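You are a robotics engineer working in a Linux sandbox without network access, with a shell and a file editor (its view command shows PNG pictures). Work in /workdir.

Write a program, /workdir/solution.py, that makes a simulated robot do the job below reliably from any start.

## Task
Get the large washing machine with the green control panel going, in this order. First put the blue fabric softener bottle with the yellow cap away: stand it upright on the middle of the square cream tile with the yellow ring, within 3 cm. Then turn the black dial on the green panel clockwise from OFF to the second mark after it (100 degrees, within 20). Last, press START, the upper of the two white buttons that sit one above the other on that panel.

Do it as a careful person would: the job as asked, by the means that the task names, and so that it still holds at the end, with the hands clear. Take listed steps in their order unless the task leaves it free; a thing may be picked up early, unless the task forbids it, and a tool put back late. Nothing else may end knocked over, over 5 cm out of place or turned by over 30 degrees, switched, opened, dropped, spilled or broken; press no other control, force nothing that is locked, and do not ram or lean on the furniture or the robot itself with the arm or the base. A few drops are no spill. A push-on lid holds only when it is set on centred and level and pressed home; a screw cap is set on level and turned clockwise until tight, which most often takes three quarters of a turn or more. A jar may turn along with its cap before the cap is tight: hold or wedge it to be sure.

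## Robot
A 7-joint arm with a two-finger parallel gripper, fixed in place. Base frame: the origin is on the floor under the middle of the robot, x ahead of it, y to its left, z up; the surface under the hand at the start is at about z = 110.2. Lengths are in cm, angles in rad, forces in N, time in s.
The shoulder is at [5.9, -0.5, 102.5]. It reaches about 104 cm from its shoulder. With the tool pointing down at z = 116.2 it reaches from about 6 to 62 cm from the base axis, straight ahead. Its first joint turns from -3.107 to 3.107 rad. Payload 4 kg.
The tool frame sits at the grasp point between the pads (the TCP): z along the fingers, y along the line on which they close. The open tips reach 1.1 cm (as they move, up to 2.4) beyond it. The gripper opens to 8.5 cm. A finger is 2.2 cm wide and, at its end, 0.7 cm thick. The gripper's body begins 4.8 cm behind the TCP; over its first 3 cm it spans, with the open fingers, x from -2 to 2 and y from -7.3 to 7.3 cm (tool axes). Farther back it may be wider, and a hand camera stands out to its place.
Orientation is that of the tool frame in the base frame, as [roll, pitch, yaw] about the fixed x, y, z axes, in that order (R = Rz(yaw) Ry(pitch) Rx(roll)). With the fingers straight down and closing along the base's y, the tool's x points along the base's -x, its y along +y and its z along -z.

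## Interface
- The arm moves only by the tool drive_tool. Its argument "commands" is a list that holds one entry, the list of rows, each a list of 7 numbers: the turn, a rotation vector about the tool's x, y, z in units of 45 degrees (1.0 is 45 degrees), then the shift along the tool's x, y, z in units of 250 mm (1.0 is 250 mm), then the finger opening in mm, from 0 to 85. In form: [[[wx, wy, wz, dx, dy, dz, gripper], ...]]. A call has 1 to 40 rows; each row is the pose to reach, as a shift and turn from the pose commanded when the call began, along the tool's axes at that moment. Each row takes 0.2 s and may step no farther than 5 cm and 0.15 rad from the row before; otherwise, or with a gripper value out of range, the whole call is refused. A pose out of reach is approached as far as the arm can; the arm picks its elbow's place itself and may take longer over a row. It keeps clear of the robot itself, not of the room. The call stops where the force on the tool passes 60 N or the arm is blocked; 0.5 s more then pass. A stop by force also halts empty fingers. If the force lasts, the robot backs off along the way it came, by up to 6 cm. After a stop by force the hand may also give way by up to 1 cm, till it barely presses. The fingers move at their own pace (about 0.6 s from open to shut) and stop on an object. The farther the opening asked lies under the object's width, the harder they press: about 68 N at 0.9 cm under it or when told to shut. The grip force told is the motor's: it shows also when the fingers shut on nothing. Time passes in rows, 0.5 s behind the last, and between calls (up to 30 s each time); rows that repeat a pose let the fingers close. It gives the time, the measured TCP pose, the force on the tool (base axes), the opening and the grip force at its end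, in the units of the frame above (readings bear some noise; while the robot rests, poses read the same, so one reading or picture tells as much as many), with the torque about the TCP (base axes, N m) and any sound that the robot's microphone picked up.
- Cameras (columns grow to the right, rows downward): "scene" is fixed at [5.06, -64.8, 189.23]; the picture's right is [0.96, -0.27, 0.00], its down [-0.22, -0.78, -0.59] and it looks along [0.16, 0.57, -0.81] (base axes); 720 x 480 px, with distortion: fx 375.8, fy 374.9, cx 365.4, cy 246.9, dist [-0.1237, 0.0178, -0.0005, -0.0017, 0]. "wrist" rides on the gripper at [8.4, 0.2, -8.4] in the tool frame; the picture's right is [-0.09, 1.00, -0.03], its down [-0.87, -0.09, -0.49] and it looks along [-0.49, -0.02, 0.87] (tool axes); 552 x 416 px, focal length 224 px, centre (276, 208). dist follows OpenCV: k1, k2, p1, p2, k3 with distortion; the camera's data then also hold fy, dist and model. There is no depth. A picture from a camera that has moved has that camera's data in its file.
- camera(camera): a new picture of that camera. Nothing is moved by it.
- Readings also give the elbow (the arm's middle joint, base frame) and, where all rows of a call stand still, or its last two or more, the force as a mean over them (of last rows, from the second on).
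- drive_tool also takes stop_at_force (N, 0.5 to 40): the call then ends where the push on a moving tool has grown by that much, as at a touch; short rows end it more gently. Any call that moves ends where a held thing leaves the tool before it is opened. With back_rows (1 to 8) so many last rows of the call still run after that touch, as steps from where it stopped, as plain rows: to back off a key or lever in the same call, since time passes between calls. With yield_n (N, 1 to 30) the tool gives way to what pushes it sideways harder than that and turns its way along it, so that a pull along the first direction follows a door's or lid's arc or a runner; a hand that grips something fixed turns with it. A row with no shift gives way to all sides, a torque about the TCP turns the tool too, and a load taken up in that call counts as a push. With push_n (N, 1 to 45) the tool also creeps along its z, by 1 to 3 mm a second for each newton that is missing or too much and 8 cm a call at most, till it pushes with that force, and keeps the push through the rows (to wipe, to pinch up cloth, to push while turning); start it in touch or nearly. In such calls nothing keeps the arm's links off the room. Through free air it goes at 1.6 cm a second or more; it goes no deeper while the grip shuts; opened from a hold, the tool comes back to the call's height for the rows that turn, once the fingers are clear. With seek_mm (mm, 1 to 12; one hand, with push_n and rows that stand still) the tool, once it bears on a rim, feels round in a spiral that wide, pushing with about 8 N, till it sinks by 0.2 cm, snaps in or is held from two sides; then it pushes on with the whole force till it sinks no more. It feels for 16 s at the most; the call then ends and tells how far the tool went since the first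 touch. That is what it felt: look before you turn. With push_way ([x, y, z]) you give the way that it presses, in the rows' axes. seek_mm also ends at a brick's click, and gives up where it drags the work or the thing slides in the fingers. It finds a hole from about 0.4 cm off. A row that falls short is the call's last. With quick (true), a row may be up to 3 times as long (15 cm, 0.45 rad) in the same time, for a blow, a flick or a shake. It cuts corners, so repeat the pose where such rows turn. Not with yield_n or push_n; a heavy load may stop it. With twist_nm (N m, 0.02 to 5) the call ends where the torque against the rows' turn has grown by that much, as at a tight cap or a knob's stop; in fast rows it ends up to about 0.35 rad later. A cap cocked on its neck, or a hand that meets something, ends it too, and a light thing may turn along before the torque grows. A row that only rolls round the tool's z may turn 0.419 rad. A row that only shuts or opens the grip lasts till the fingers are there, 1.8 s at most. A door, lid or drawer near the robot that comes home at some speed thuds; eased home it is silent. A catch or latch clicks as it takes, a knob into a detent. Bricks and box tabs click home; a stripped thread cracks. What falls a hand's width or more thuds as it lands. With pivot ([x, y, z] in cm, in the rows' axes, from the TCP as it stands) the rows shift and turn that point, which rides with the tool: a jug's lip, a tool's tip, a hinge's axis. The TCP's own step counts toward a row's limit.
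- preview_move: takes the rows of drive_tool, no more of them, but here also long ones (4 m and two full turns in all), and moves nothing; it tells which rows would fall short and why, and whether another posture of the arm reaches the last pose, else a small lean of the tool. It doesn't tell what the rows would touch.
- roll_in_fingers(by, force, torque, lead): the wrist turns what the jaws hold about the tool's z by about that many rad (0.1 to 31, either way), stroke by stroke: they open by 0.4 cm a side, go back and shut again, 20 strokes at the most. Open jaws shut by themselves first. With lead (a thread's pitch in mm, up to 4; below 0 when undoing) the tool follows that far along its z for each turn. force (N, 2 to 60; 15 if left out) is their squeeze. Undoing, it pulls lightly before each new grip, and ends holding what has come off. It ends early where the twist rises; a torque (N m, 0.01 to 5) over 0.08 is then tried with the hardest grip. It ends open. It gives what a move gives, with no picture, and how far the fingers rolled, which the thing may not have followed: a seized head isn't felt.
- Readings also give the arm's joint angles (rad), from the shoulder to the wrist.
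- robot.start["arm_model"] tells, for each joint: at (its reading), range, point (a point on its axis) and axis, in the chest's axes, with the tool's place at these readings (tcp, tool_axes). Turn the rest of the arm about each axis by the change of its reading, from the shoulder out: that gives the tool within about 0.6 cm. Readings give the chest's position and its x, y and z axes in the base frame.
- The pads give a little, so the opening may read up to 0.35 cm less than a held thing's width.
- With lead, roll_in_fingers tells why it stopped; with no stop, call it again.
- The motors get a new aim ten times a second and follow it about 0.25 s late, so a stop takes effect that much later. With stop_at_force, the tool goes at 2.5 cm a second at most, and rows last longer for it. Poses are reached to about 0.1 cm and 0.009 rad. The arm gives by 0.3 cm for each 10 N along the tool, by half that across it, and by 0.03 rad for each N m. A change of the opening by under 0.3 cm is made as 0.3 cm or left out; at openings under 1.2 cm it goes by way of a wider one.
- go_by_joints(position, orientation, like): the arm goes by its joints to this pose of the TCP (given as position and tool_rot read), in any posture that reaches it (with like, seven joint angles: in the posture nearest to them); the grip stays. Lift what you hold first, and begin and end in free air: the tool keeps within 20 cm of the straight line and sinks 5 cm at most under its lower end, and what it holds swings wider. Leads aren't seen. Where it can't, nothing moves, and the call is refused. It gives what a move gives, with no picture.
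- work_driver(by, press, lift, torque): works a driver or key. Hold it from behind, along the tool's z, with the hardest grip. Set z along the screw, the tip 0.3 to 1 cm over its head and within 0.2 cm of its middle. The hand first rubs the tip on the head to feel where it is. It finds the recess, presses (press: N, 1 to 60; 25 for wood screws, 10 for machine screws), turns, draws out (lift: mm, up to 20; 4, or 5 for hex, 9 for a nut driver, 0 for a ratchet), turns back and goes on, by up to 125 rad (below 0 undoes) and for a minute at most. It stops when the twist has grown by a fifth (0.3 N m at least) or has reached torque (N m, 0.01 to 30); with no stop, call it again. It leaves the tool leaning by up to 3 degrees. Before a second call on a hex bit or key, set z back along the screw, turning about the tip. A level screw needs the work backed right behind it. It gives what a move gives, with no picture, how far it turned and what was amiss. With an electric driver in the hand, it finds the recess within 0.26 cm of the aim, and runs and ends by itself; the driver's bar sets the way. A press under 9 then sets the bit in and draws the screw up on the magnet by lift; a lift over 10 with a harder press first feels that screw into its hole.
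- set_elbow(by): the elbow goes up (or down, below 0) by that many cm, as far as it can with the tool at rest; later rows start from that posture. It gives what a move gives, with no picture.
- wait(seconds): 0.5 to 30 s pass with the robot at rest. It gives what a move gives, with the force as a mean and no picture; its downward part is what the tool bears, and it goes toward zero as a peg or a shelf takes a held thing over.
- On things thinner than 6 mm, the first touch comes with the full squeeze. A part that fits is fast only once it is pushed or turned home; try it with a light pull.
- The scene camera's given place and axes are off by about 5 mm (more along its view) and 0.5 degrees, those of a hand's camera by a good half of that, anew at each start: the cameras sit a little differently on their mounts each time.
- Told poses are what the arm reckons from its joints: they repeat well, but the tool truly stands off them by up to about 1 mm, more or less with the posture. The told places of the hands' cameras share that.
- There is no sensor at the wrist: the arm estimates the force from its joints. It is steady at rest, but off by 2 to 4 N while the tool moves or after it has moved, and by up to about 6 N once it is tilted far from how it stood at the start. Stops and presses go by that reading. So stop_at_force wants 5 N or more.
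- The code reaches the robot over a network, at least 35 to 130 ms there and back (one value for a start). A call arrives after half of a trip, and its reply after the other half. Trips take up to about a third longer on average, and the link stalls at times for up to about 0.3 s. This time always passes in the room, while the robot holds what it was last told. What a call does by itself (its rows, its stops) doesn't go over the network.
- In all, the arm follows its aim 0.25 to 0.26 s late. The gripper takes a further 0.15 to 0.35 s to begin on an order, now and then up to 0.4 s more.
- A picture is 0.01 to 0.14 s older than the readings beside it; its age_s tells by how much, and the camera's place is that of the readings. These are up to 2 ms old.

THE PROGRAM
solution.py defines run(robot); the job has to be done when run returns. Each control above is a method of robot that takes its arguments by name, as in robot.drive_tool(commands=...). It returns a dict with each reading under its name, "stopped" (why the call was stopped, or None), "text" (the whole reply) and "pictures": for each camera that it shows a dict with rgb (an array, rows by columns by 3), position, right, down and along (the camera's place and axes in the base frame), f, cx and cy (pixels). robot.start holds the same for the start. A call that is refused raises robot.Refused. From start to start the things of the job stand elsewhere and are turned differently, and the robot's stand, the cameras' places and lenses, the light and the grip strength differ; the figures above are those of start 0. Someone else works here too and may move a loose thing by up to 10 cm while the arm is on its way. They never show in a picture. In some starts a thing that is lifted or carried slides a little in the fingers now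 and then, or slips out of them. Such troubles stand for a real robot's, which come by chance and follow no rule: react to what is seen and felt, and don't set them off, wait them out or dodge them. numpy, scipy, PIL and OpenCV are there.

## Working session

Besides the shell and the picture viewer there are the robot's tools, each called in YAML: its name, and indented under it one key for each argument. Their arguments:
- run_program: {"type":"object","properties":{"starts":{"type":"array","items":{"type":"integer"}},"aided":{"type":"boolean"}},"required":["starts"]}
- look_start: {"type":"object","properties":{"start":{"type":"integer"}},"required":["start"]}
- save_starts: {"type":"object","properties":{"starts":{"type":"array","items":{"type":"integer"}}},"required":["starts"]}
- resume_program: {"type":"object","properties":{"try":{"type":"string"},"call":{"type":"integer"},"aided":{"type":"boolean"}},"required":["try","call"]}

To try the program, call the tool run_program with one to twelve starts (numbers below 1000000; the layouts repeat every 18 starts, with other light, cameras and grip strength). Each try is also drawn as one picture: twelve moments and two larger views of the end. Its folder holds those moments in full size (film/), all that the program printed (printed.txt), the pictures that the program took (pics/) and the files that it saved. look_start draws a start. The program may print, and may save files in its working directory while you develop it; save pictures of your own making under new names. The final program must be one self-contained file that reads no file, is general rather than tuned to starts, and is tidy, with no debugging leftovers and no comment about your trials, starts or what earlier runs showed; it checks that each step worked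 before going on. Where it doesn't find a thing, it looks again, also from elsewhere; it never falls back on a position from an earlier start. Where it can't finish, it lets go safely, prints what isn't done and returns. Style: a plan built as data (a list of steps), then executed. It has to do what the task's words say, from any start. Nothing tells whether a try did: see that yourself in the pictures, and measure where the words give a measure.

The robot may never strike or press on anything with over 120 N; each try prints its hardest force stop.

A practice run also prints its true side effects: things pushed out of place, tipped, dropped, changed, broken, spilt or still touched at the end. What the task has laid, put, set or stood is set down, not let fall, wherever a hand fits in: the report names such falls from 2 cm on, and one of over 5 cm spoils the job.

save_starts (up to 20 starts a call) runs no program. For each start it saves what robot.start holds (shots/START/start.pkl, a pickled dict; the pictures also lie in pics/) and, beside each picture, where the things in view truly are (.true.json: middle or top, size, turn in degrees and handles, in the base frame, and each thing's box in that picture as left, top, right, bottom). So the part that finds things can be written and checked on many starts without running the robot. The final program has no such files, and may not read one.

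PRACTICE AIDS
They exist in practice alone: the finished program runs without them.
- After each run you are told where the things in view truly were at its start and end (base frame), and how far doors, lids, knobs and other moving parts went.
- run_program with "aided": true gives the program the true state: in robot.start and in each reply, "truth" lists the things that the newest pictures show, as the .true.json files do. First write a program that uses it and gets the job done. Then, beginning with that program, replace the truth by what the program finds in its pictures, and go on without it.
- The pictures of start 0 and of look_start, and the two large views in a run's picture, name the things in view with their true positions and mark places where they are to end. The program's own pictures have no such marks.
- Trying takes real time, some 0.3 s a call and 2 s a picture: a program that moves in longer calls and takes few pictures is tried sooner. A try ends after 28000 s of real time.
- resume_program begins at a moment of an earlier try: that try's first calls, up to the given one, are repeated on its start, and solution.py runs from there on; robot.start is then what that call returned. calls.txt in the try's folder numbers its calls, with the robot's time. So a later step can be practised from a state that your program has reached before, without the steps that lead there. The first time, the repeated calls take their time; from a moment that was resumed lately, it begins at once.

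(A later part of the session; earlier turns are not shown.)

```bash
cd /workdir && cat parts/a_head.py parts/b_see.py
```

```text
"""Put the softener bottle on the tile, set the washer's dial and press START.

Lengths are in cm, angles in rad and forces in N, all in the base frame.
"""
from collections import namedtuple

import cv2
import numpy as np
from scipy.ndimage import map_coordinates
from scipy.optimize import least_squares
from scipy.spatial.transform import Rotation

DEG = np.pi / 180
UP = np.array([0.0, 0.0, 1.0])

# A round thing is the hull of coaxial rims, each (place along the axis, radius). It stands out
# in one colour channel by about `contrast`, compared `band` inside and outside its outline.
# The sizes are nominal: every fit finds the scale along with the place.
Shape = namedtuple("Shape", "rims channel contrast band")
CAP = Shape(((-1.8, 2.45), (1.5, 2.45), (1.8, 2.2)), "yellow", 0.25, 0.6)
RING = Shape(((0.0, 3.8),), "yellow", 0.15, 0.7)
DIAL = Shape(((0.0, 2.8), (0.3, 2.8), (2.2, 2.25)), "dark", 0.3, 0.4)
BUTTON = Shape(((0.0, 1.0),), "white", 0.25, 0.25)

DECK_GUESS = 110.2           # where the search for the washer's top begins
CAP_HEIGHT = 24.9            # middle of the cap over the bottle's foot
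BOTTLE_HALF_WIDTH = 5.6
TILE_HEIGHT = 0.9
RING_HOLE = 1.9              # inner radius of the yellow ring
PANEL_FOOT = 1.7             # lower edge of the green face over the washer's top
PANEL_LEAN = 20 * DEG        # where the search for the panel's slope begins
BUTTON_HEIGHT = 0.65
OFF_MARK = -125 * DEG        # clockwise from the top of the dial
MARK_SPACING = 50 * DEG
MARKS_TO_TURN = 2

OPEN = 8.5
SHUT_TIP = 2.35              # how far the shut fingers reach beyond the TCP
GRIP_DROP = 0.6              # the pads take the cap this far under its middle
CARRY_LIFT = 2.6
PLACE_TOLERANCE = 2.0


class Trouble(Exception):
    """A step did not work."""


def unit(vector):
    return vector / np.linalg.norm(vector, axis=-1, keepdims=True)


def level(heading):
    return np.array([np.cos(heading), np.sin(heading), 0.0])


def heading_of(vector):
    return np.arctan2(vector[1], vector[0])


def apart(a, b):
    """Distance of two points as seen from above."""
    return np.linalg.norm((a - b)[..., :2], axis=-1)


def grid(origin, axis_a, steps_a, axis_b, steps_b):
    return origin + steps_a[:, None, None] * axis_a + steps_b[None, :, None] * axis_b


def level_grid(middle, reach, step):
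    steps = np.arange(-reach, reach + step / 2, step)
    return grid(middle, level(0), steps, level(np.pi / 2), steps)


# ------------------------------------------------------------------------------------ seeing

class View:
    """One picture with its camera's geometry and white-balanced colour channels."""

    def __init__(self, camera, picture):
        self.camera = camera
        self.origin = np.array(picture["position"], float)
        self.axes = np.column_stack([picture[key] for key in ("right", "down", "along")])
        self.focal = np.array([picture["f"], picture.get("fy", picture["f"])])
        self.centre = np.array([picture["cx"], picture["cy"]])
        self.distortion = np.array(picture.get("dist", np.zeros(5)), float)
        rgb = cv2.GaussianBlur(np.asarray(picture["rgb"], np.float32), (0, 0), 0.6)
        light = rgb.mean(axis=2)
        bright = rgb[light >= np.median(light)] + 1
        cast = np.median(bright / bright.mean(axis=1, keepdims=True), axis=0)
        red, green, blue = np.moveaxis(rgb / cast, 2, 0)
        self.channels = {
            "yellow": np.maximum(np.minimum(red, 1.4 * green) - blue, 0) / (red + blue + 20),
            "blue": (blue - red) / (red + blue + 20),
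            "green": (green - (red + blue) / 2) / (green + 20),
            "dark": -np.log(light + 10),
            "white": np.log((red + blue) / 2 + 10),
        }

    def sample(self, channel, points):
        """The channel where these points appear; NaN outside the picture."""
        local = (points - self.origin) @ self.axes
        depth = np.maximum(local[..., 2], 1e-3)
        x, y = local[..., 0] / depth, local[..., 1] / depth
        k1, k2, p1, p2, k3 = self.distortion
        r2 = np.minimum(x * x + y * y, 4.0)
        gain = 1 + r2 * (k1 + r2 * (k2 + r2 * k3))
        column = self.focal[0] * (x * gain + 2 * p1 * x * y + p2 * (r2 + 2 * x * x))
        row = self.focal[1] * (y * gain + 2 * p2 * x * y + p1 * (r2 + 2 * y * y))
        values = map_coordinates(self.channels[channel],
                                 [row + self.centre[1], column + self.centre[0]],
                                 order=1, cval=np.nan)
        return np.where(r2 < 4.0, values, np.nan)

    def across(self, points):
        """Two directions at right angles to the line of sight to each point."""
        sight = unit(points - self.origin)
        right = unit(np.cross(self.axes[:, 1], sight))
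        return right, np.cross(sight, right)


def outline(view, shape, axis, centres, count):
    """Points of the shape's silhouette at each centre, and the outward direction at each."""
    right, down = view.across(centres[..., None, :])
    angles = (np.arange(count)[:, None] + 0.5) * 2 * np.pi / count
    outward = np.cos(angles) * right + np.sin(angles) * down
    along = (outward @ axis)[..., None]
    places, radii = np.array(shape.rims).T
    rim = np.argmax(along * places + np.sqrt(np.maximum(1 - along ** 2, 0)) * radii, axis=-1)
    offsets = places[rim, None] * axis + radii[rim, None] * unit(outward - along * axis + 1e-9)
    return centres[..., None, :] + offsets, outward


def match(view, shape, axis, centres):
    """How much of the shape's outline shows at each centre, from -1 to 1."""
    points, outward = outline(view, shape, axis, centres, 20)
    step = (view.sample(shape.channel, points - shape.band * outward)
            - view.sample(shape.channel, points + shape.band * outward))
    return np.tanh(np.nan_to_num(step) / shape.contrast).mean(axis=-1)


class Thing:
    """A round thing, with the planes of sight that graze it in the views that showed it."""

    def __init__(self, shape, centre, axis=UP, spread=(3.0, 3.0, 0.8)):
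        self.shape = shape
        self.centre = np.array(centre, float)
        self.axis = axis
        self.spread = spread
        self.scale = 1.0
        self.sightings = []

    def spot(self, view, reach):
        """Where the centre appears to this view, within `reach` of its place, or None."""
        steps = np.arange(-reach, reach, self.shape.band / 3)
        right, down = view.across(self.centre)
        centres = grid(self.centre, right, steps, down, steps).reshape(-1, 3)
        scores = match(view, self.shape, self.axis, centres)
        if scores.max() < 0.45:
            return None
        near = np.linalg.norm(centres - centres[scores.argmax()], axis=1) < self.shape.band
        return centres[near & (scores > 0.95 * scores.max())].mean(axis=0)

    def sight(self, view, reach=2.5):
        """Traces the outline near where it is expected; tells whether it was there."""
        centre = self.spot(view, reach)
        if centre is None:
            return False
        points, outward = outline(view, self.shape, self.axis, centre, 48)
        offsets = np.linspace(-1.5, 1.5, 61) * self.shape.band
        profiles = view.sample(self.shape.channel,
                               points[:, None] + offsets[:, None] * outward[:, None])
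        falls = np.nan_to_num(profiles[:, :-12] - profiles[:, 12:])
        weights = np.maximum(falls - 0.7 * falls.max(axis=1, keepdims=True), 0) + 1e-9
        edges = points + outward * (weights @ offsets[6:-6] / weights.sum(axis=1))[:, None]
        clear = falls.max(axis=1) > 0.25 * self.shape.contrast
        if clear.sum() < 20:
            return False
        rays = unit(edges - view.origin)
        normals = unit(outward - rays * np.sum(outward * rays, axis=1, keepdims=True))
        self.sightings.append((view, normals[clear]))
        return True

    def gaps(self, centre, scale, mounts):
        """Pixels by which the shape at this place misses each traced outline."""
        places, radii = scale * np.array(self.shape.rims).T
        for view, normals in self.sightings:
            shift, turn = mounts[view.camera] @ view.axes.T
            normals = normals + np.cross(turn, normals)
            sight = centre - view.origin - shift
            along = (normals @ self.axis)[:, None]
            extent = (along * places + np.sqrt(np.maximum(1 - along ** 2, 0)) * radii).max(axis=1)
            yield (normals @ sight + extent) * view.focal[0] / np.linalg.norm(sight)


def fit(*things):
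    """Finds the things' places and sizes together with how the cameras sit on their mounts."""
    mount_spread = np.array([[0.3, 0.3 * DEG], [0.6, 0.5 * DEG]])[:, :, None]
    thing_spread = np.array([[*thing.spread, 0.03] for thing in things])
    guesses = np.array([[*thing.centre, 1.0] for thing in things])

    def unpack(x):
        mounts = dict(zip(("wrist", "scene"), x[:12].reshape(2, 2, 3) * mount_spread))
        return mounts, guesses + x[12:].reshape(-1, 4) * thing_spread

    def misfit(x):
        mounts, values = unpack(x)
        gaps = np.concatenate([gap for thing, value in zip(things, values)
                               for gap in thing.gaps(value[:3], value[3], mounts)])
        return np.concatenate([0.6 * gaps / (1 + gaps ** 2) ** 0.25, x])

    solution = least_squares(misfit, np.zeros(12 + 4 * len(things)), ftol=1e-4, max_nfev=40)
    for thing, value in zip(things, unpack(solution.x)[1]):
        thing.centre, thing.scale = value[:3], value[3]


def find_cap(view, middle, reach):
    """The yellow cap on an upright blue bottle, near the level of `middle`, or None."""
    centres = level_grid(middle, reach, 0.5).reshape(-1, 3)
    centres = centres[view.sample("yellow", centres) > 0.25]
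    if not len(centres):
        return None
    shoulder = np.array([2.5 * level(angle) - depth * UP
                         for angle in np.arange(8) * np.pi / 4 for depth in (6, 8)])
    below = centres[:, None] + shoulder
    blue = (view.sample("blue", below) > 0.25).mean(axis=1)
    hidden = (view.sample("yellow", below) > 0.25).mean(axis=1)
    points, outward = outline(view, CAP, UP, centres, 20)
    touches_blue = (view.sample("blue", points + outward) > 0.25).any(axis=1)
    filled = (view.sample("yellow", points - 1.5 * outward) > 0.2).mean(axis=1)
    scores = match(view, CAP, UP, centres) * (blue + hidden) * filled * touches_blue
    cap = Thing(CAP, centres[scores.argmax()])
    return cap if scores.max() > 0.55 and cap.sight(view, 1.0) else None


def find_ring(view, middle, reach, cap=None):
    """The middle of the tile's ring near `middle`, and the share of the ring that shows.

    What the bottle or the fingers cover counts neither for nor against a place.
    """
    step = 0.25
    points = level_grid(middle, reach + 5, step)
    yellow = view.sample("yellow", points)
    dark = view.sample("dark", points)
    covered = (np.isnan(yellow) | (dark > -np.log(32))).astype(np.uint8)
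    blue = cv2.morphologyEx((view.sample("blue", points) > 0.25).astype(np.uint8),
                            cv2.MORPH_CLOSE, np.ones((15, 15), np.uint8))
    for contour in cv2.findContours(blue, cv2.RETR_EXTERNAL, cv2.CHAIN_APPROX_SIMPLE)[0]:
        cv2.fillConvexPoly(covered, cv2.convexHull(contour), 1)
    if cap is not None:
        rays = unit(points - view.origin)
        covered[np.linalg.norm(np.cross(rays, cap - view.origin), axis=-1) < 5] = 1
    painted = np.clip((np.nan_to_num(yellow) - 0.15) / 0.1, 0, 1) * (1 - covered)
    plain = 1.0 - covered - painted
    radius = apart(level_grid(np.zeros(3), 5.5, step), np.zeros(3))
    outer = RING.rims[0][1]
    ring = ((radius > RING_HOLE) & (radius < outer)).astype(np.float32)
    beside = (abs(radius - outer - 0.9) < 0.6) | (abs(radius - RING_HOLE + 0.6) < 0.3)
    scores = (cv2.filter2D(painted, -1, ring - 1.5 * beside.astype(np.float32))
              - 0.3 * cv2.filter2D(plain.astype(np.float32), -1, ring)) / ring.sum()
    best = np.unravel_index(scores.argmax(), scores.shape)
    return points[best], scores[best]


def find_panel(view, foot):
    """The green face's lower edge: its point nearest to `foot`, and the heading square to it."""
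    step = 0.5
    points = level_grid(foot, 120, step)
    dark = view.sample("dark", points)
    green = np.clip(np.nan_to_num(view.sample("green", points)) / 0.08, 0.2, 1)
    middle = (len(points) - 1) / 2
    found = []
    for heading in np.arange(-100, 100, 0.5) * DEG:
        c, s = np.cos(heading), np.sin(heading)
        # Rows run from 55 to 115 cm ahead, columns from 60 cm right to 60 cm left.
        warp = np.array([[c, s, middle + (55 * s - 60 * c) / step],
                         [-s, c, middle + (55 * c + 60 * s) / step]])
        shade, tint = (cv2.warpAffine(plan, warp, (240, 120),
                                      flags=cv2.INTER_LINEAR | cv2.WARP_INVERSE_MAP)
                       for plan in (dark, green))
        edge = np.tanh(np.nan_to_num(shade[:-8] - shade[2:-6]) / 0.6)
        lengths = (edge * tint[8:]).sum(axis=1) * step
        found.append((lengths.max(), heading, 55 + (lengths.argmax() + 1) * step))
    length, heading, distance = max(found)
    return (foot + distance * level(heading), heading) if length > 8 else None


def face_axes(normal):
    """Rightward and upward on a face, for someone who stands before it."""
    right = unit(np.cross(UP, normal))
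    return right, np.cross(normal, right)


def find_controls(view, edge, heading):
    """The dial and the upper and lower of the stacked buttons on the panel, or None."""
    normal = np.sin(PANEL_LEAN) * UP - np.cos(PANEL_LEAN) * level(heading)
    right, upward = face_axes(normal)
    step = 0.2
    face = grid(edge, right, np.arange(-60, 60, step), upward, np.arange(1, 14, step))
    coarse = face[::2, ::2].reshape(-1, 3)
    scores = match(view, DIAL, normal, coarse)
    spread = (0.8, 0.8, 0.8)
    dial = Thing(DIAL, coarse[scores.argmax()], normal, spread)
    tops = face + BUTTON_HEIGHT * normal
    single = match(view, BUTTON, normal, tops)
    loose = cv2.dilate(single, np.ones((5, 1), np.uint8))
    heights = np.arange(face.shape[1]) * step
    stacked = abs(heights[:, None] - heights - 6.5) < 3
    pairs = np.minimum(single[:, :, None], loose[:, None, :]) * stacked
    column, upper, lower = np.unravel_index(pairs.argmax(), pairs.shape)
    controls = [dial] + [Thing(BUTTON, tops[column, row], normal, spread)
                         for row in (upper, lower)]
    return controls if all([control.sight(view, 1.0) for control in controls]) else None


def fit_controls(dial, start, lower):
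    """Fits the three controls and squares their axes to the plane through their feet."""
    fit(dial, start, lower)
    normal = unit(np.cross(start.centre - lower.centre,
                           dial.centre + BUTTON_HEIGHT * dial.axis - start.centre))
    if len(lower.sightings) >= 3 and abs(normal @ dial.axis) > np.cos(8 * DEG):
        dial.axis = start.axis = lower.axis = normal * np.sign(normal @ dial.axis)


def read_pointer(view, dial):
    """The dial's turn from OFF by the faint stripe on its face, or None if that isn't clear."""
    centre = dial.spot(view, 1.5)
    if centre is None:
        return None
    face = centre + DIAL.rims[-1][0] * dial.scale * dial.axis
    right, upward = face_axes(dial.axis)
    turns = np.arange(-54, 306, 3) * DEG
    ridges = []
    for angle in turns + OFF_MARK:
        along = np.sin(angle) * right + np.cos(angle) * upward
        strip = grid(face, along, np.arange(0.4, 1.8, 0.1),
                     np.cross(dial.axis, along), np.arange(-4, 5) * 0.1)
        shade = view.sample("dark", strip).mean(axis=0)
        ridges.append((np.minimum(shade[:3], shade[6:]) - shade[3:6]).max())
    ridges = np.nan_to_num(ridges)
    turn = turns[ridges.argmax()]
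    rival = ridges[abs(turns - turn) > 30 * DEG].max()
    return turn if ridges.max() > max(2 * rival, 0.015) else None


def display_changed(before, after, button):
    """Whether the panel beside the button differs between two views from the same pose."""
    right, upward = face_axes(button.axis)
    patch = grid(button.centre, right, np.arange(-14, 14, 0.1), upward, np.arange(-3.5, 3.5, 0.1))
    change = after.sample("dark", patch) - before.sample("dark", patch)
    change = cv2.GaussianBlur(np.nan_to_num(change - np.nanmedian(change)), (0, 0), 1.0)
    return abs(change).max() > 0.15
```

```bash
cd /workdir && cat parts/c_move.py parts/d_job.py parts/z_debug.py build.sh; ls runs runs/007_start2
```

```text
# ------------------------------------------------------------------------------------ moving

def hand(heading, pitch, roll=0.0):
    """Tool axes: fingers along the heading, pitched down, camera on top, then rolled clockwise."""
    fingers = np.cos(pitch) * level(heading) - np.sin(pitch) * UP
    back = np.sin(pitch) * level(heading) + np.cos(pitch) * UP
    axes = np.column_stack([back, np.cross(fingers, back), fingers])
    return axes @ Rotation.from_rotvec(roll * UP).as_matrix()


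class Arm:
    """The robot's controls in terms of poses in the base frame."""

    def __init__(self, robot):
        self.robot = robot
        self.reading = robot.start
        self.opening = OPEN
        model = robot.start["arm_model"]
        joints = np.array(model["point"])
        self.shoulder = np.array(robot.start["chest position"]) + [*joints[0, :2], joints[1, 2]]
        self.upper_arm = np.linalg.norm(joints[3] - joints[1])
        self.forearm = np.linalg.norm(joints[5] - joints[3])
        self.hand_length = np.linalg.norm(model["tcp"] - joints[5])

    @property
    def position(self):
        return np.array(self.reading["position"])

    @property
    def axes(self):
        return Rotation.from_euler("xyz", self.reading["tool_rot"]).as_matrix()

    @property
    def width(self):
        return self.reading["width"]

    def heard(self, sound):
        return sound in str(self.reading.get("heard"))

    def heading_to(self, point):
        return heading_of(point - self.shoulder)

    def wrist(self, position, axes):
        return position - self.hand_length * axes[:, 2]

    def slack(self, position, axes):
        """How much reach is left at this pose."""
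        stretch = np.linalg.norm(self.wrist(position, axes) - self.shoulder)
        return self.upper_arm + self.forearm - stretch

    def look(self, camera="wrist"):
        return View(camera, self.robot.camera(camera=camera)["pictures"][camera])

    def wait(self, seconds):
        self.reading = self.robot.wait(seconds=seconds)

    def drive(self, shift, turn, step=3.5, **options):
        """Shifts and turns the tool in its own axes; tells whether it got through unstopped."""
        count = int(max(np.linalg.norm(shift) / step, np.linalg.norm(turn) / 0.12)) + 1
        count = min(count, 40)
        whole = np.concatenate([turn / (45 * DEG), shift / 25])
        rows = [[*map(float, whole * row / count), 10 * float(self.opening)]
                for row in range(1, count + 1)]
        self.reading = self.robot.drive_tool(commands=[rows], **options)
        return not self.reading["stopped"]

    def shift(self, by, step=3.5, **options):
        return self.drive(by @ self.axes, np.zeros(3), step, **options)

    def roll(self, by, **options):
        return self.drive(np.zeros(3), by * UP, **options)

    def grip(self, opening):
        self.opening = opening
        self.drive(np.zeros(3), np.zeros(3))

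    def press(self, direction, force):
        """Creeps on from nearly in touch until the tool pushes with this force."""
        rows = [[0.0] * 6 + [10 * float(self.opening)]] * 4
        self.reading = self.robot.drive_tool(commands=[rows], push_n=force,
                                             push_way=(direction @ self.axes).tolist())

    def head_for(self, position, axes, step=3.5):
        """Goes straight towards a pose; tells whether the tool got there."""
        turn = Rotation.from_matrix(self.axes.T @ axes).as_rotvec()
        self.drive((position - self.position) @ self.axes, turn, step)
        return (np.linalg.norm(position - self.position) < 1.2
                and Rotation.from_matrix(self.axes.T @ axes).magnitude() < 4 * DEG)

    def move(self, position, axes, step=3.5):
        if not self.head_for(position, axes, step):
            if self.reading["stopped"] or not self.head_for(position, axes, step):
                raise Trouble(f"the arm fell short of a pose ({self.reading['stopped']})")

    def raise_elbow(self, position, heading, pitch):
        """Takes a pose straight out from the shoulder, with the elbow up and the wrist centred."""
        axes = hand(heading, pitch)
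        wrist = self.wrist(position, axes) - self.shoulder
        span, upper, fore = np.linalg.norm(wrist), self.upper_arm, self.forearm
        bend = np.arccos(np.clip((span ** 2 - upper ** 2 - fore ** 2) / (2 * upper * fore), -1, 1))
        lean = (np.arctan2(wrist @ level(heading), wrist[2])
                - np.arctan2(fore * np.sin(bend), upper + fore * np.cos(bend)))
        like = np.array([heading, lean, 0, bend, 0, np.pi / 2 + pitch - lean - bend, 0])
        if abs(like - self.reading["joint angles"])[2::2].max() > 0.35:
            try:
                self.reading = self.robot.go_by_joints(
                    position=position.tolist(), like=like.tolist(),
                    orientation=Rotation.from_matrix(axes).as_euler("xyz").tolist())
            except self.robot.Refused:
                pass
        self.move(position, axes)


# ----------------------------------------------------------------------------------- the job

class Job:
    """The steps of the job, and what has been seen and done so far."""

    def __init__(self, robot):
        self.arm = Arm(robot)
        self.deck = DECK_GUESS       # height of the washer's top
        self.cap = None              # middle of the bottle's cap
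        self.tile = None             # middle of the tile's face
        self.scene_error = np.zeros(3)
        self.controls = None         # dial, START and the button under it
        self.marks_passed = 0

    def over_deck(self, point, height):
        return np.array([point[0], point[1], self.deck + height])

    # The lookout: the hand high enough to pass over the bottle.

    def raise_hand(self):
        """Brings the hand up near the robot, fingers forward and camera on top."""
        arm = self.arm
        arm.shift(8 * UP)
        side = -np.sign(arm.reading["joint angles"][6])
        for reach, height, pitch, roll in ((36, 30, 60, 110), (38, 43, 32, 0)):
            position = arm.shoulder + reach * level(0) + height * UP
            arm.head_for(position, hand(0, pitch * DEG, side * roll * DEG))
        arm.raise_elbow(position, 0.0, pitch * DEG)

    def look_out(self, target):
        """A wrist view from high up towards a point."""
        arm = self.arm
        heading = arm.heading_to(target)
        wrist = arm.shoulder + 20 * level(heading) + 61 * UP
        dip = np.arctan2(wrist[2] - 6 - target[2], apart(target, arm.shoulder) - 43)
        axes = hand(heading, np.clip(dip - 25 * DEG, 20 * DEG, 38 * DEG))
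        arm.move(wrist + arm.hand_length * axes[:, 2], axes)
        return arm.look()

    def lookouts(self, hint, height):
        """Where to look for a thing: at the hint if there is one, then all round."""
        around = [self.over_deck(self.arm.shoulder + 65 * level(heading * DEG), height)
                  for heading in (0, -30, -60, -30, 0, 30, 60)]
        if hint is None:
            return around
        aside = 12 * level(self.arm.heading_to(hint) + np.pi / 2)
        return [hint, hint - aside, hint + aside] + around

    def rise(self):
        """Lifts the hand above the bottle's top."""
        arm = self.arm
        missing = self.deck + CAP_HEIGHT + 8 - arm.position[2]
        if missing > 0.5:
            arm.head_for(arm.position + missing * UP, arm.axes)

    # The bottle.

    def locate_bottle(self):
        arm = self.arm
        middle = self.over_deck(arm.shoulder, CAP_HEIGHT)
        hint = find_cap(arm.look("scene"), middle, 95)
        for target in self.lookouts(hint.centre if hint else self.cap, CAP_HEIGHT):
            cap = find_cap(self.look_out(target), middle, 95)
            if cap:
                cap.sight(arm.look("scene"), 4.0)
                fit(cap)
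                self.cap = cap.centre
                return
        raise Trouble("no upright bottle in sight")

    def locate_tile(self):
        arm = self.arm
        middle = self.over_deck(arm.shoulder, TILE_HEIGHT)
        hint, share = find_ring(arm.look("scene"), middle, 95, self.cap)
        for target in self.lookouts(hint if share > 0.3 else self.cap, TILE_HEIGHT):
            view = self.look_out(target)
            centre, share = find_ring(view, middle, 95, self.cap)
            ring = Thing(RING, centre)
            if share > 0.55 and ring.sight(view, 1.0):
                scene = arm.look("scene")
                ring.sight(scene, 4.0)
                fit(ring)
                self.tile = ring.centre
                self.deck = (self.tile[2] - TILE_HEIGHT + self.cap[2] - CAP_HEIGHT) / 2
                centre, share = find_ring(scene, self.tile, 3, self.cap)
                if share > 0.4 and apart(centre, self.tile) < 3.5:
                    self.scene_error = centre - self.tile
                return
        raise Trouble("no tile in sight")

    def follow_tile(self, view, cap):
        """Notes where the tile is now, if this view shows that it has moved."""
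        centre, share = find_ring(view, self.tile, 14, cap)
        if view.camera == "scene":
            centre = centre - self.scene_error
        if share > 0.2 and apart(centre, self.tile) > 1.5:
            self.tile = centre

    def see_cap(self, view, expected, reach):
        cap = find_cap(view, expected, reach)
        if cap:
            fit(cap)
        return cap.centre if cap else None

    def carrying_pitch(self):
        """The steepest hand that reaches the cap both where it is and over the tile."""
        arm = self.arm
        ends = [self.over_deck(point, CAP_HEIGHT + CARRY_LIFT) for point in (self.cap, self.tile)]
        for pitch in np.arange(34, 4, -2) * DEG:
            if min(arm.slack(end, hand(arm.heading_to(end), pitch)) for end in ends) > 4:
                break
        return pitch

    def grasp_bottle(self):
        """Shuts the fingers on the cap, following the bottle if it is moved meanwhile."""
        arm = self.arm
        for _ in range(5):
            heading, pitch = arm.heading_to(self.cap), self.carrying_pitch()
            axes = hand(heading, pitch)
            before = self.cap - 9 * level(heading) + 6 * UP
            arm.move(before, axes)
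            seen = self.see_cap(arm.look(), self.cap, 16)
            if seen is None:
                self.locate_bottle()
                continue
            moved, self.cap = apart(seen, self.cap), seen
            if moved > 1.5:
                continue
            arm.move(self.cap - GRIP_DROP * UP, axes, step=1.5)
            seen = self.see_cap(arm.look(), self.cap, 3)
            if seen is not None and apart(seen, arm.position) < 1.8:
                arm.grip(0.0)
                if self.holds_cap():
                    return pitch
            self.let_go()
        raise Trouble("the bottle could not be grasped")

    def holds_cap(self):
        return abs(self.arm.width - 2 * CAP.rims[0][1]) < 1.0

    def cap_in_hand(self, view):
        """Where the held cap is, measured from the TCP, or None if it is gone."""
        arm = self.arm
        seen = self.see_cap(view, arm.position, 3) if self.holds_cap() else None
        return None if seen is None else seen - arm.position

    def carry_bottle(self, pitch):
        """Takes the held bottle low and slowly towards the tile, until there or until it slips."""
        arm = self.arm
        taken = self.cap_in_hand(arm.look())
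        height = arm.position[2] + CARRY_LIFT
        arm.shift(CARRY_LIFT * UP, step=0.6)
        for _ in range(20):
            view = arm.look()
            held = self.cap_in_hand(view)
            if taken is None or held is None or taken[2] - held[2] > 0.9:
                return
            self.follow_tile(arm.look("scene"), arm.position)
            self.follow_tile(view, arm.position)
            way = apart(self.tile, arm.position)
            if way < 0.5:
                return
            goal = arm.position + (self.tile - arm.position) / np.ceil(way / 8)
            goal[2] = height + max(taken[2] - held[2], 0)
            arm.head_for(goal, hand(arm.heading_to(goal), pitch), step=1.2)

    def set_down(self):
        """Lowers the held bottle until something bears it."""
        arm = self.arm
        if self.holds_cap():
            arm.shift(-(CARRY_LIFT + 1.5) * UP, step=0.2, stop_at_force=9)

    def let_go(self):
        """Opens the fingers and draws them back and up from the cap."""
        arm = self.arm
        if arm.opening < OPEN:
            arm.grip(OPEN)
        ahead = level(heading_of(arm.axes[:, 2]))
        arm.shift(6.5 * UP - 9 * ahead, step=1.5)

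    def put_bottle_on_tile(self):
        arm = self.arm
        for _ in range(6):
            pitch = self.grasp_bottle()
            self.carry_bottle(pitch)
            self.set_down()
            self.cap = self.over_deck(arm.position, CAP_HEIGHT + TILE_HEIGHT)
            self.let_go()
            view = arm.look()
            seen = self.see_cap(view, self.cap, 16)
            if seen is None:
                self.locate_bottle()
                view = arm.look()
            else:
                self.cap = seen
            self.follow_tile(arm.look("scene"), self.cap)
            self.follow_tile(view, self.cap)
            if apart(self.cap, self.tile) < PLACE_TOLERANCE:
                return
        raise Trouble("the bottle is not on the middle of the tile")

    # The panel.

    def facing_panel(self, yaw=0.0, roll=0.0):
        normal = self.controls[0].axis
        return hand(heading_of(-normal) + yaw, np.arcsin(normal[2]), roll)

    def bottle_clearance(self, position, axes):
        """How far the line of arm and hand passes from the bottle's side, seen from above."""
        arm = self.arm
        wrist = arm.wrist(position, axes)
        line = np.vstack([np.linspace(arm.shoulder, wrist, 30), np.linspace(wrist, position, 15)])
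        return apart(line, self.cap).min() - BOTTLE_HALF_WIDTH

    def sight_controls(self, position, axes):
        """Looks at the panel from this pose and improves what is known of its controls."""
        if self.bottle_clearance(position, axes) < 6:
            raise Trouble("the bottle stands in the way to the panel")
        self.arm.move(position, axes)
        view = self.arm.look()
        seen = [control.sight(view) for control in self.controls]
        fit_controls(*self.controls)
        return seen

    def locate_panel(self):
        arm = self.arm
        self.rise()
        foot = self.over_deck(arm.shoulder, PANEL_FOOT)
        panel = find_panel(arm.look(), foot) or find_panel(arm.look("scene"), foot)
        for target in self.lookouts(None, 10):
            panel = panel or find_panel(self.look_out(target), foot)
        if not panel:
            raise Trouble("no green panel in sight")
        for swing in (0, 10 * DEG, -10 * DEG):
            edge, heading = panel
            reach = apart(edge, foot) - 32
            position = self.over_deck(foot + reach * level(heading + swing), CAP_HEIGHT + 9)
            arm.move(position, hand(heading + swing, 25 * DEG))
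            arm.raise_elbow(position, heading + swing, 25 * DEG)
            view = arm.look()
            panel = find_panel(view, foot) or panel
            self.controls = find_controls(view, *panel)
            if self.controls:
                break
        else:
            raise Trouble("the dial and the buttons are not in sight")
        dial, start, _ = self.controls
        for roll in (0, -30 * DEG, 30 * DEG):
            between = 0.6 * dial.centre + 0.4 * start.centre
            self.sight_controls(between + 25 * dial.axis, self.facing_panel(roll=roll))
        if min(len(control.sightings) for control in self.controls) < 2:
            raise Trouble("the controls were not seen again from nearer")

    def turn_dial(self):
        """Turns the dial to the click of its second mark, in more strokes if the fingers slip."""
        arm = self.arm
        dial = self.controls[0]
        goal = MARKS_TO_TURN * MARK_SPACING
        for roll in (goal / 2, -goal / 2):
            pose = dial.centre + 10 * dial.axis, self.facing_panel(roll=roll)
            if not self.sight_controls(*pose)[0]:
                raise Trouble("the dial is not where it was seen")
        missing = goal - self.marks_passed * MARK_SPACING
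        for _ in range(4):
            arm.move(dial.centre + 3.5 * dial.axis, self.facing_panel(roll=-missing / 2))
            self.grip_dial()
            self.stroke_dial(missing)
            arm.grip(OPEN)
            arm.shift(4 * dial.axis, step=1.0)
            arm.move(dial.centre + 8 * dial.axis, self.facing_panel(roll=goal / 2))
            pointer = read_pointer(arm.look(), dial)
            if self.marks_passed == MARKS_TO_TURN or pointer is None:
                pointer = self.marks_passed * MARK_SPACING
            missing = goal - pointer
            if abs(missing) < 10 * DEG:
                return
        raise Trouble("the dial did not reach its second mark")

    def grip_dial(self):
        """Feels for the panel with the open fingertips, then shuts them just clear of it."""
        arm = self.arm
        dial = self.controls[0]
        for force in (7, 12):
            depth = (arm.position - dial.centre) @ dial.axis
            if depth > 1.9 and arm.shift(-depth * dial.axis, step=0.25, stop_at_force=force):
                raise Trouble("the fingers did not meet the panel")
        arm.shift(1.35 * dial.axis, step=0.5)
        diameter = 2 * DIAL.rims[0][1] * dial.scale
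        arm.grip(diameter - 1.2)
        if abs(arm.width - diameter) > 1.0:
            raise Trouble("the dial is not between the fingers")

    def stroke_dial(self, turn):
        """Rolls the gripped dial, counting its clicks, to the last mark or a little past `turn`."""
        arm = self.arm
        count = int(abs(turn) / (11 * DEG)) + 1
        since_click = MARK_SPACING / 4
        for by in [turn / count] * count + [np.sign(turn) * 4 * DEG] * 2:
            free = arm.roll(by)
            since_click += abs(by)
            if arm.heard("click") and since_click > MARK_SPACING / 2:
                self.marks_passed += int(np.sign(by))
                since_click = 0.0
            if not free or self.marks_passed == MARKS_TO_TURN:
                return

    def pressing_yaw(self):
        """The least sideways slant of the hand at which the arm passes the bottle well."""
        start = self.controls[1]
        options = []
        for yaw in np.arange(-40, 41, 5) * DEG:
            axes = self.facing_panel(yaw)
            position = start.centre - SHUT_TIP * axes[:, 2]
            if self.arm.slack(position, axes) > 1.5:
                options.append((min(self.bottle_clearance(position, axes), 13), -abs(yaw), yaw))
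        if not options:
            raise Trouble("START is out of reach")
        return max(options)[2]

    def is_running(self):
        """A running machine counts down on its display."""
        arm = self.arm
        first = arm.look()
        for _ in range(2):
            arm.wait(1.1)
            if display_changed(first, arm.look(), self.controls[1]):
                return True
        return False

    def press_start(self):
        """Presses START, and again harder only if the machine is idle: a second press pauses it."""
        arm = self.arm
        dial, start, _ = self.controls
        arm.move(dial.centre + 14 * dial.axis, self.facing_panel())
        arm.grip(0.0)
        yaw = self.pressing_yaw()
        axes = self.facing_panel(yaw)
        fingers = axes[:, 2]
        seen = [self.sight_controls(start.centre - away * fingers, axes)[1] for away in (14, 9)]
        if not any(seen):
            raise Trouble("START is not where it was seen")
        # A slanted hand meets the button with one edge of its fingertips.
        edge = SHUT_TIP * fingers + np.clip(2 * yaw, -0.5, 0.5) * axes[:, 1]
        for force in (15, 28, 45):
            for away in (3.0, 0.9):
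                arm.move(start.centre + away * start.axis - edge, axes, step=1.5)
            arm.press(-start.axis, force)
            arm.shift(2.5 * start.axis, step=1.5)
            arm.move(start.centre - 16 * fingers, axes)
            if self.is_running():
                return
        raise Trouble("the machine did not start")

    def stand_clear(self):
        """After a step that failed: puts down what is held and backs the open hand away."""
        arm = self.arm
        if self.controls is None and arm.opening == 0:
            self.set_down()
            self.let_go()
        elif self.controls is not None:
            dial = self.controls[0]
            if arm.opening > 0:
                arm.grip(OPEN)
            arm.shift(-max(12 - (arm.position - dial.centre) @ dial.axis, 0) * arm.axes[:, 2])


Step = namedtuple("Step", "what action attempts")
PLAN = [
    Step("raise the hand", Job.raise_hand, 1),
    Step("find the bottle", Job.locate_bottle, 2),
    Step("find the tile", Job.locate_tile, 2),
    Step("stand the bottle on the tile", Job.put_bottle_on_tile, 2),
    Step("find the dial and START", Job.locate_panel, 2),
    Step("turn the dial to the second mark", Job.turn_dial, 2),
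    Step("press START", Job.press_start, 1),
]


def attempt(job, step):
    """Runs a step, which checks its own result; tells whether it worked."""
    faults = (Trouble, job.arm.robot.Refused)
    try:
        step.action(job)
        return True
    except faults as fault:
        print(f"{step.what}: {fault}")
    try:
        job.stand_clear()
    except faults as fault:
        print(f"standing clear: {fault}")
    return False


def run(robot):
    job = Job(robot)
    for index, step in enumerate(PLAN):
        if not any(attempt(job, step) for _ in range(step.attempts)):
            print("Not done:", "; ".join(rest.what for rest in PLAN[index:]))
            return
    print("Done: the bottle is on the tile, the dial is set and the machine is running.")


# ---- development only
_run = run
def run(robot):
    import sys, pickle, traceback
    np.set_printoptions(precision=2, suppress=True, linewidth=250)
    log = open('log.txt', 'w'); n = [0]
    def L(*a): print(*a, file=log, flush=True)
    def fmt(v):
        if isinstance(v, Thing): return f'T{v.centre} s{v.scale:.3f} n{len(v.sightings)}'
        if isinstance(v, (list, tuple)): return '(' + ', '.join(map(fmt, v)) + ')'
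        if isinstance(v, (float, np.floating)): return f'{v:.3f}'
        return str(v)
    class R:
        start = robot.start; Refused = robot.Refused
        def __getattr__(s, name):
            def call(**kw):
                who = '<'.join(f.name for f in traceback.extract_stack()[::-1][1:9] if f.name not in ('w', 'drive', 'attempt', 'run', '<genexpr>', '<module>', '<listcomp>'))
                n[0] += 1
                try: r = getattr(robot, name)(**kw)
                except robot.Refused as e: L(n[0], name, who, 'REFUSED', e); raise
                if name == 'camera': L(n[0], 'cam', kw['camera'], who)
                else: L(n[0], name[:5], who[:40], 't', r['clock'], r['position'], 'F', r['ft_force'], 'w', r['width'], r['finger_force'], 'q', np.round(r['joint angles'], 2), r.get('heard', ''), (r['stopped'] or '')[:70], '|'.join(l for l in r['text'].split('\n') if ':' not in l[:45] or l.startswith('row'))[:200])
                return r
            return call
    if 'arm_model' not in robot.start: R.start = dict(robot.start, arm_model=_MODEL)
    def wrap(f, name):
        def w(*a, **k):
            v = f(*a, **k); j = a[0]
            L('    ', name, '->', fmt(v), *([fmt(a), a[0].axis] if name == 'fit_controls' else []), *(['cap', j.cap, 'tile', j.tile, 'deck', fmt(j.deck), j.scene_error] if name.startswith(('locate', 'put_')) else []))
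            return v
        return w
    g = _run.__globals__
    for name in ('find_cap', 'find_ring', 'find_panel', 'find_controls', 'fit_controls', 'read_pointer', 'display_changed', 'find_fallen', 'find_dish'):
        if name in g: g[name] = wrap(g[name], name)
    for name in ('see_cap', 'cap_in_hand', 'pressing_yaw', 'carrying_pitch'):
        setattr(Job, name, wrap(getattr(Job, name), name))
    PLAN[:] = [s._replace(action=wrap(s.action, s.action.__name__)) for s in PLAN]
    if '_hook' in g: g['_hook'](L)
    _run(R())
_MODEL = {'at': [-0.17157, 0.00209, 0.00279, 1.59453, 0.00017, 1.5495, -2.96758], 'range': [[-3.05433, 3.05433], [-2.19911, 2.19911], [-3.05433, 3.05433], [0.03491, 2.53073], [-3.05433, 3.05433], [-2.04204, 2.04204], [-3.05433, 3.05433]], 'point': [[6.01, 0.0, -12.84], [5.92, -0.53, 0.0], [5.85, -1.17, 21.04], [6.01, -0.55, 42.08], [26.64, -3.53, 41.53], [37.07, -5.35, 41.26], [37.0, -5.32, 24.51]], 'axis': [[0.0001, 0.0, 1.0], [0.1707, 0.9853, 0.0], [-0.0021, 0.0004, -1.0], [0.1734, 0.9849, 0.0], [-0.9845, 0.1733, 0.026], [0.1734, 0.9849, -0.0002], [0.0047, -0.0006, 1.0]], 'slides': [False, False, False, False, False, False, False], 'tcp': [36.93, -5.32, 10.31], 'tool_axes': [[-1.0, 0.0002, 0.0047], [0.0002, 1.0, 0.0006], [-0.0047, 0.0006, -1.0]]}
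cd /workdir; cat parts/a_head.py parts/b_see.py > see.py; cat parts/[a-d]_*.py > final.py; cat final.py parts/z_debug.py $1 > solution.py; python -c "import solution"
runs:
003_start0
004_start0
005_start1
005_start13
005_start16
005_start2
005_start22
005_start29
005_start3
005_start33
005_start5
005_start6
005_start7
005_start9
006_start22
007_start2
007_start6
007_start7
007_start9

runs/007_start2:
calls.txt
film
film.png
log.txt
pics
printed.txt
solution.py
```

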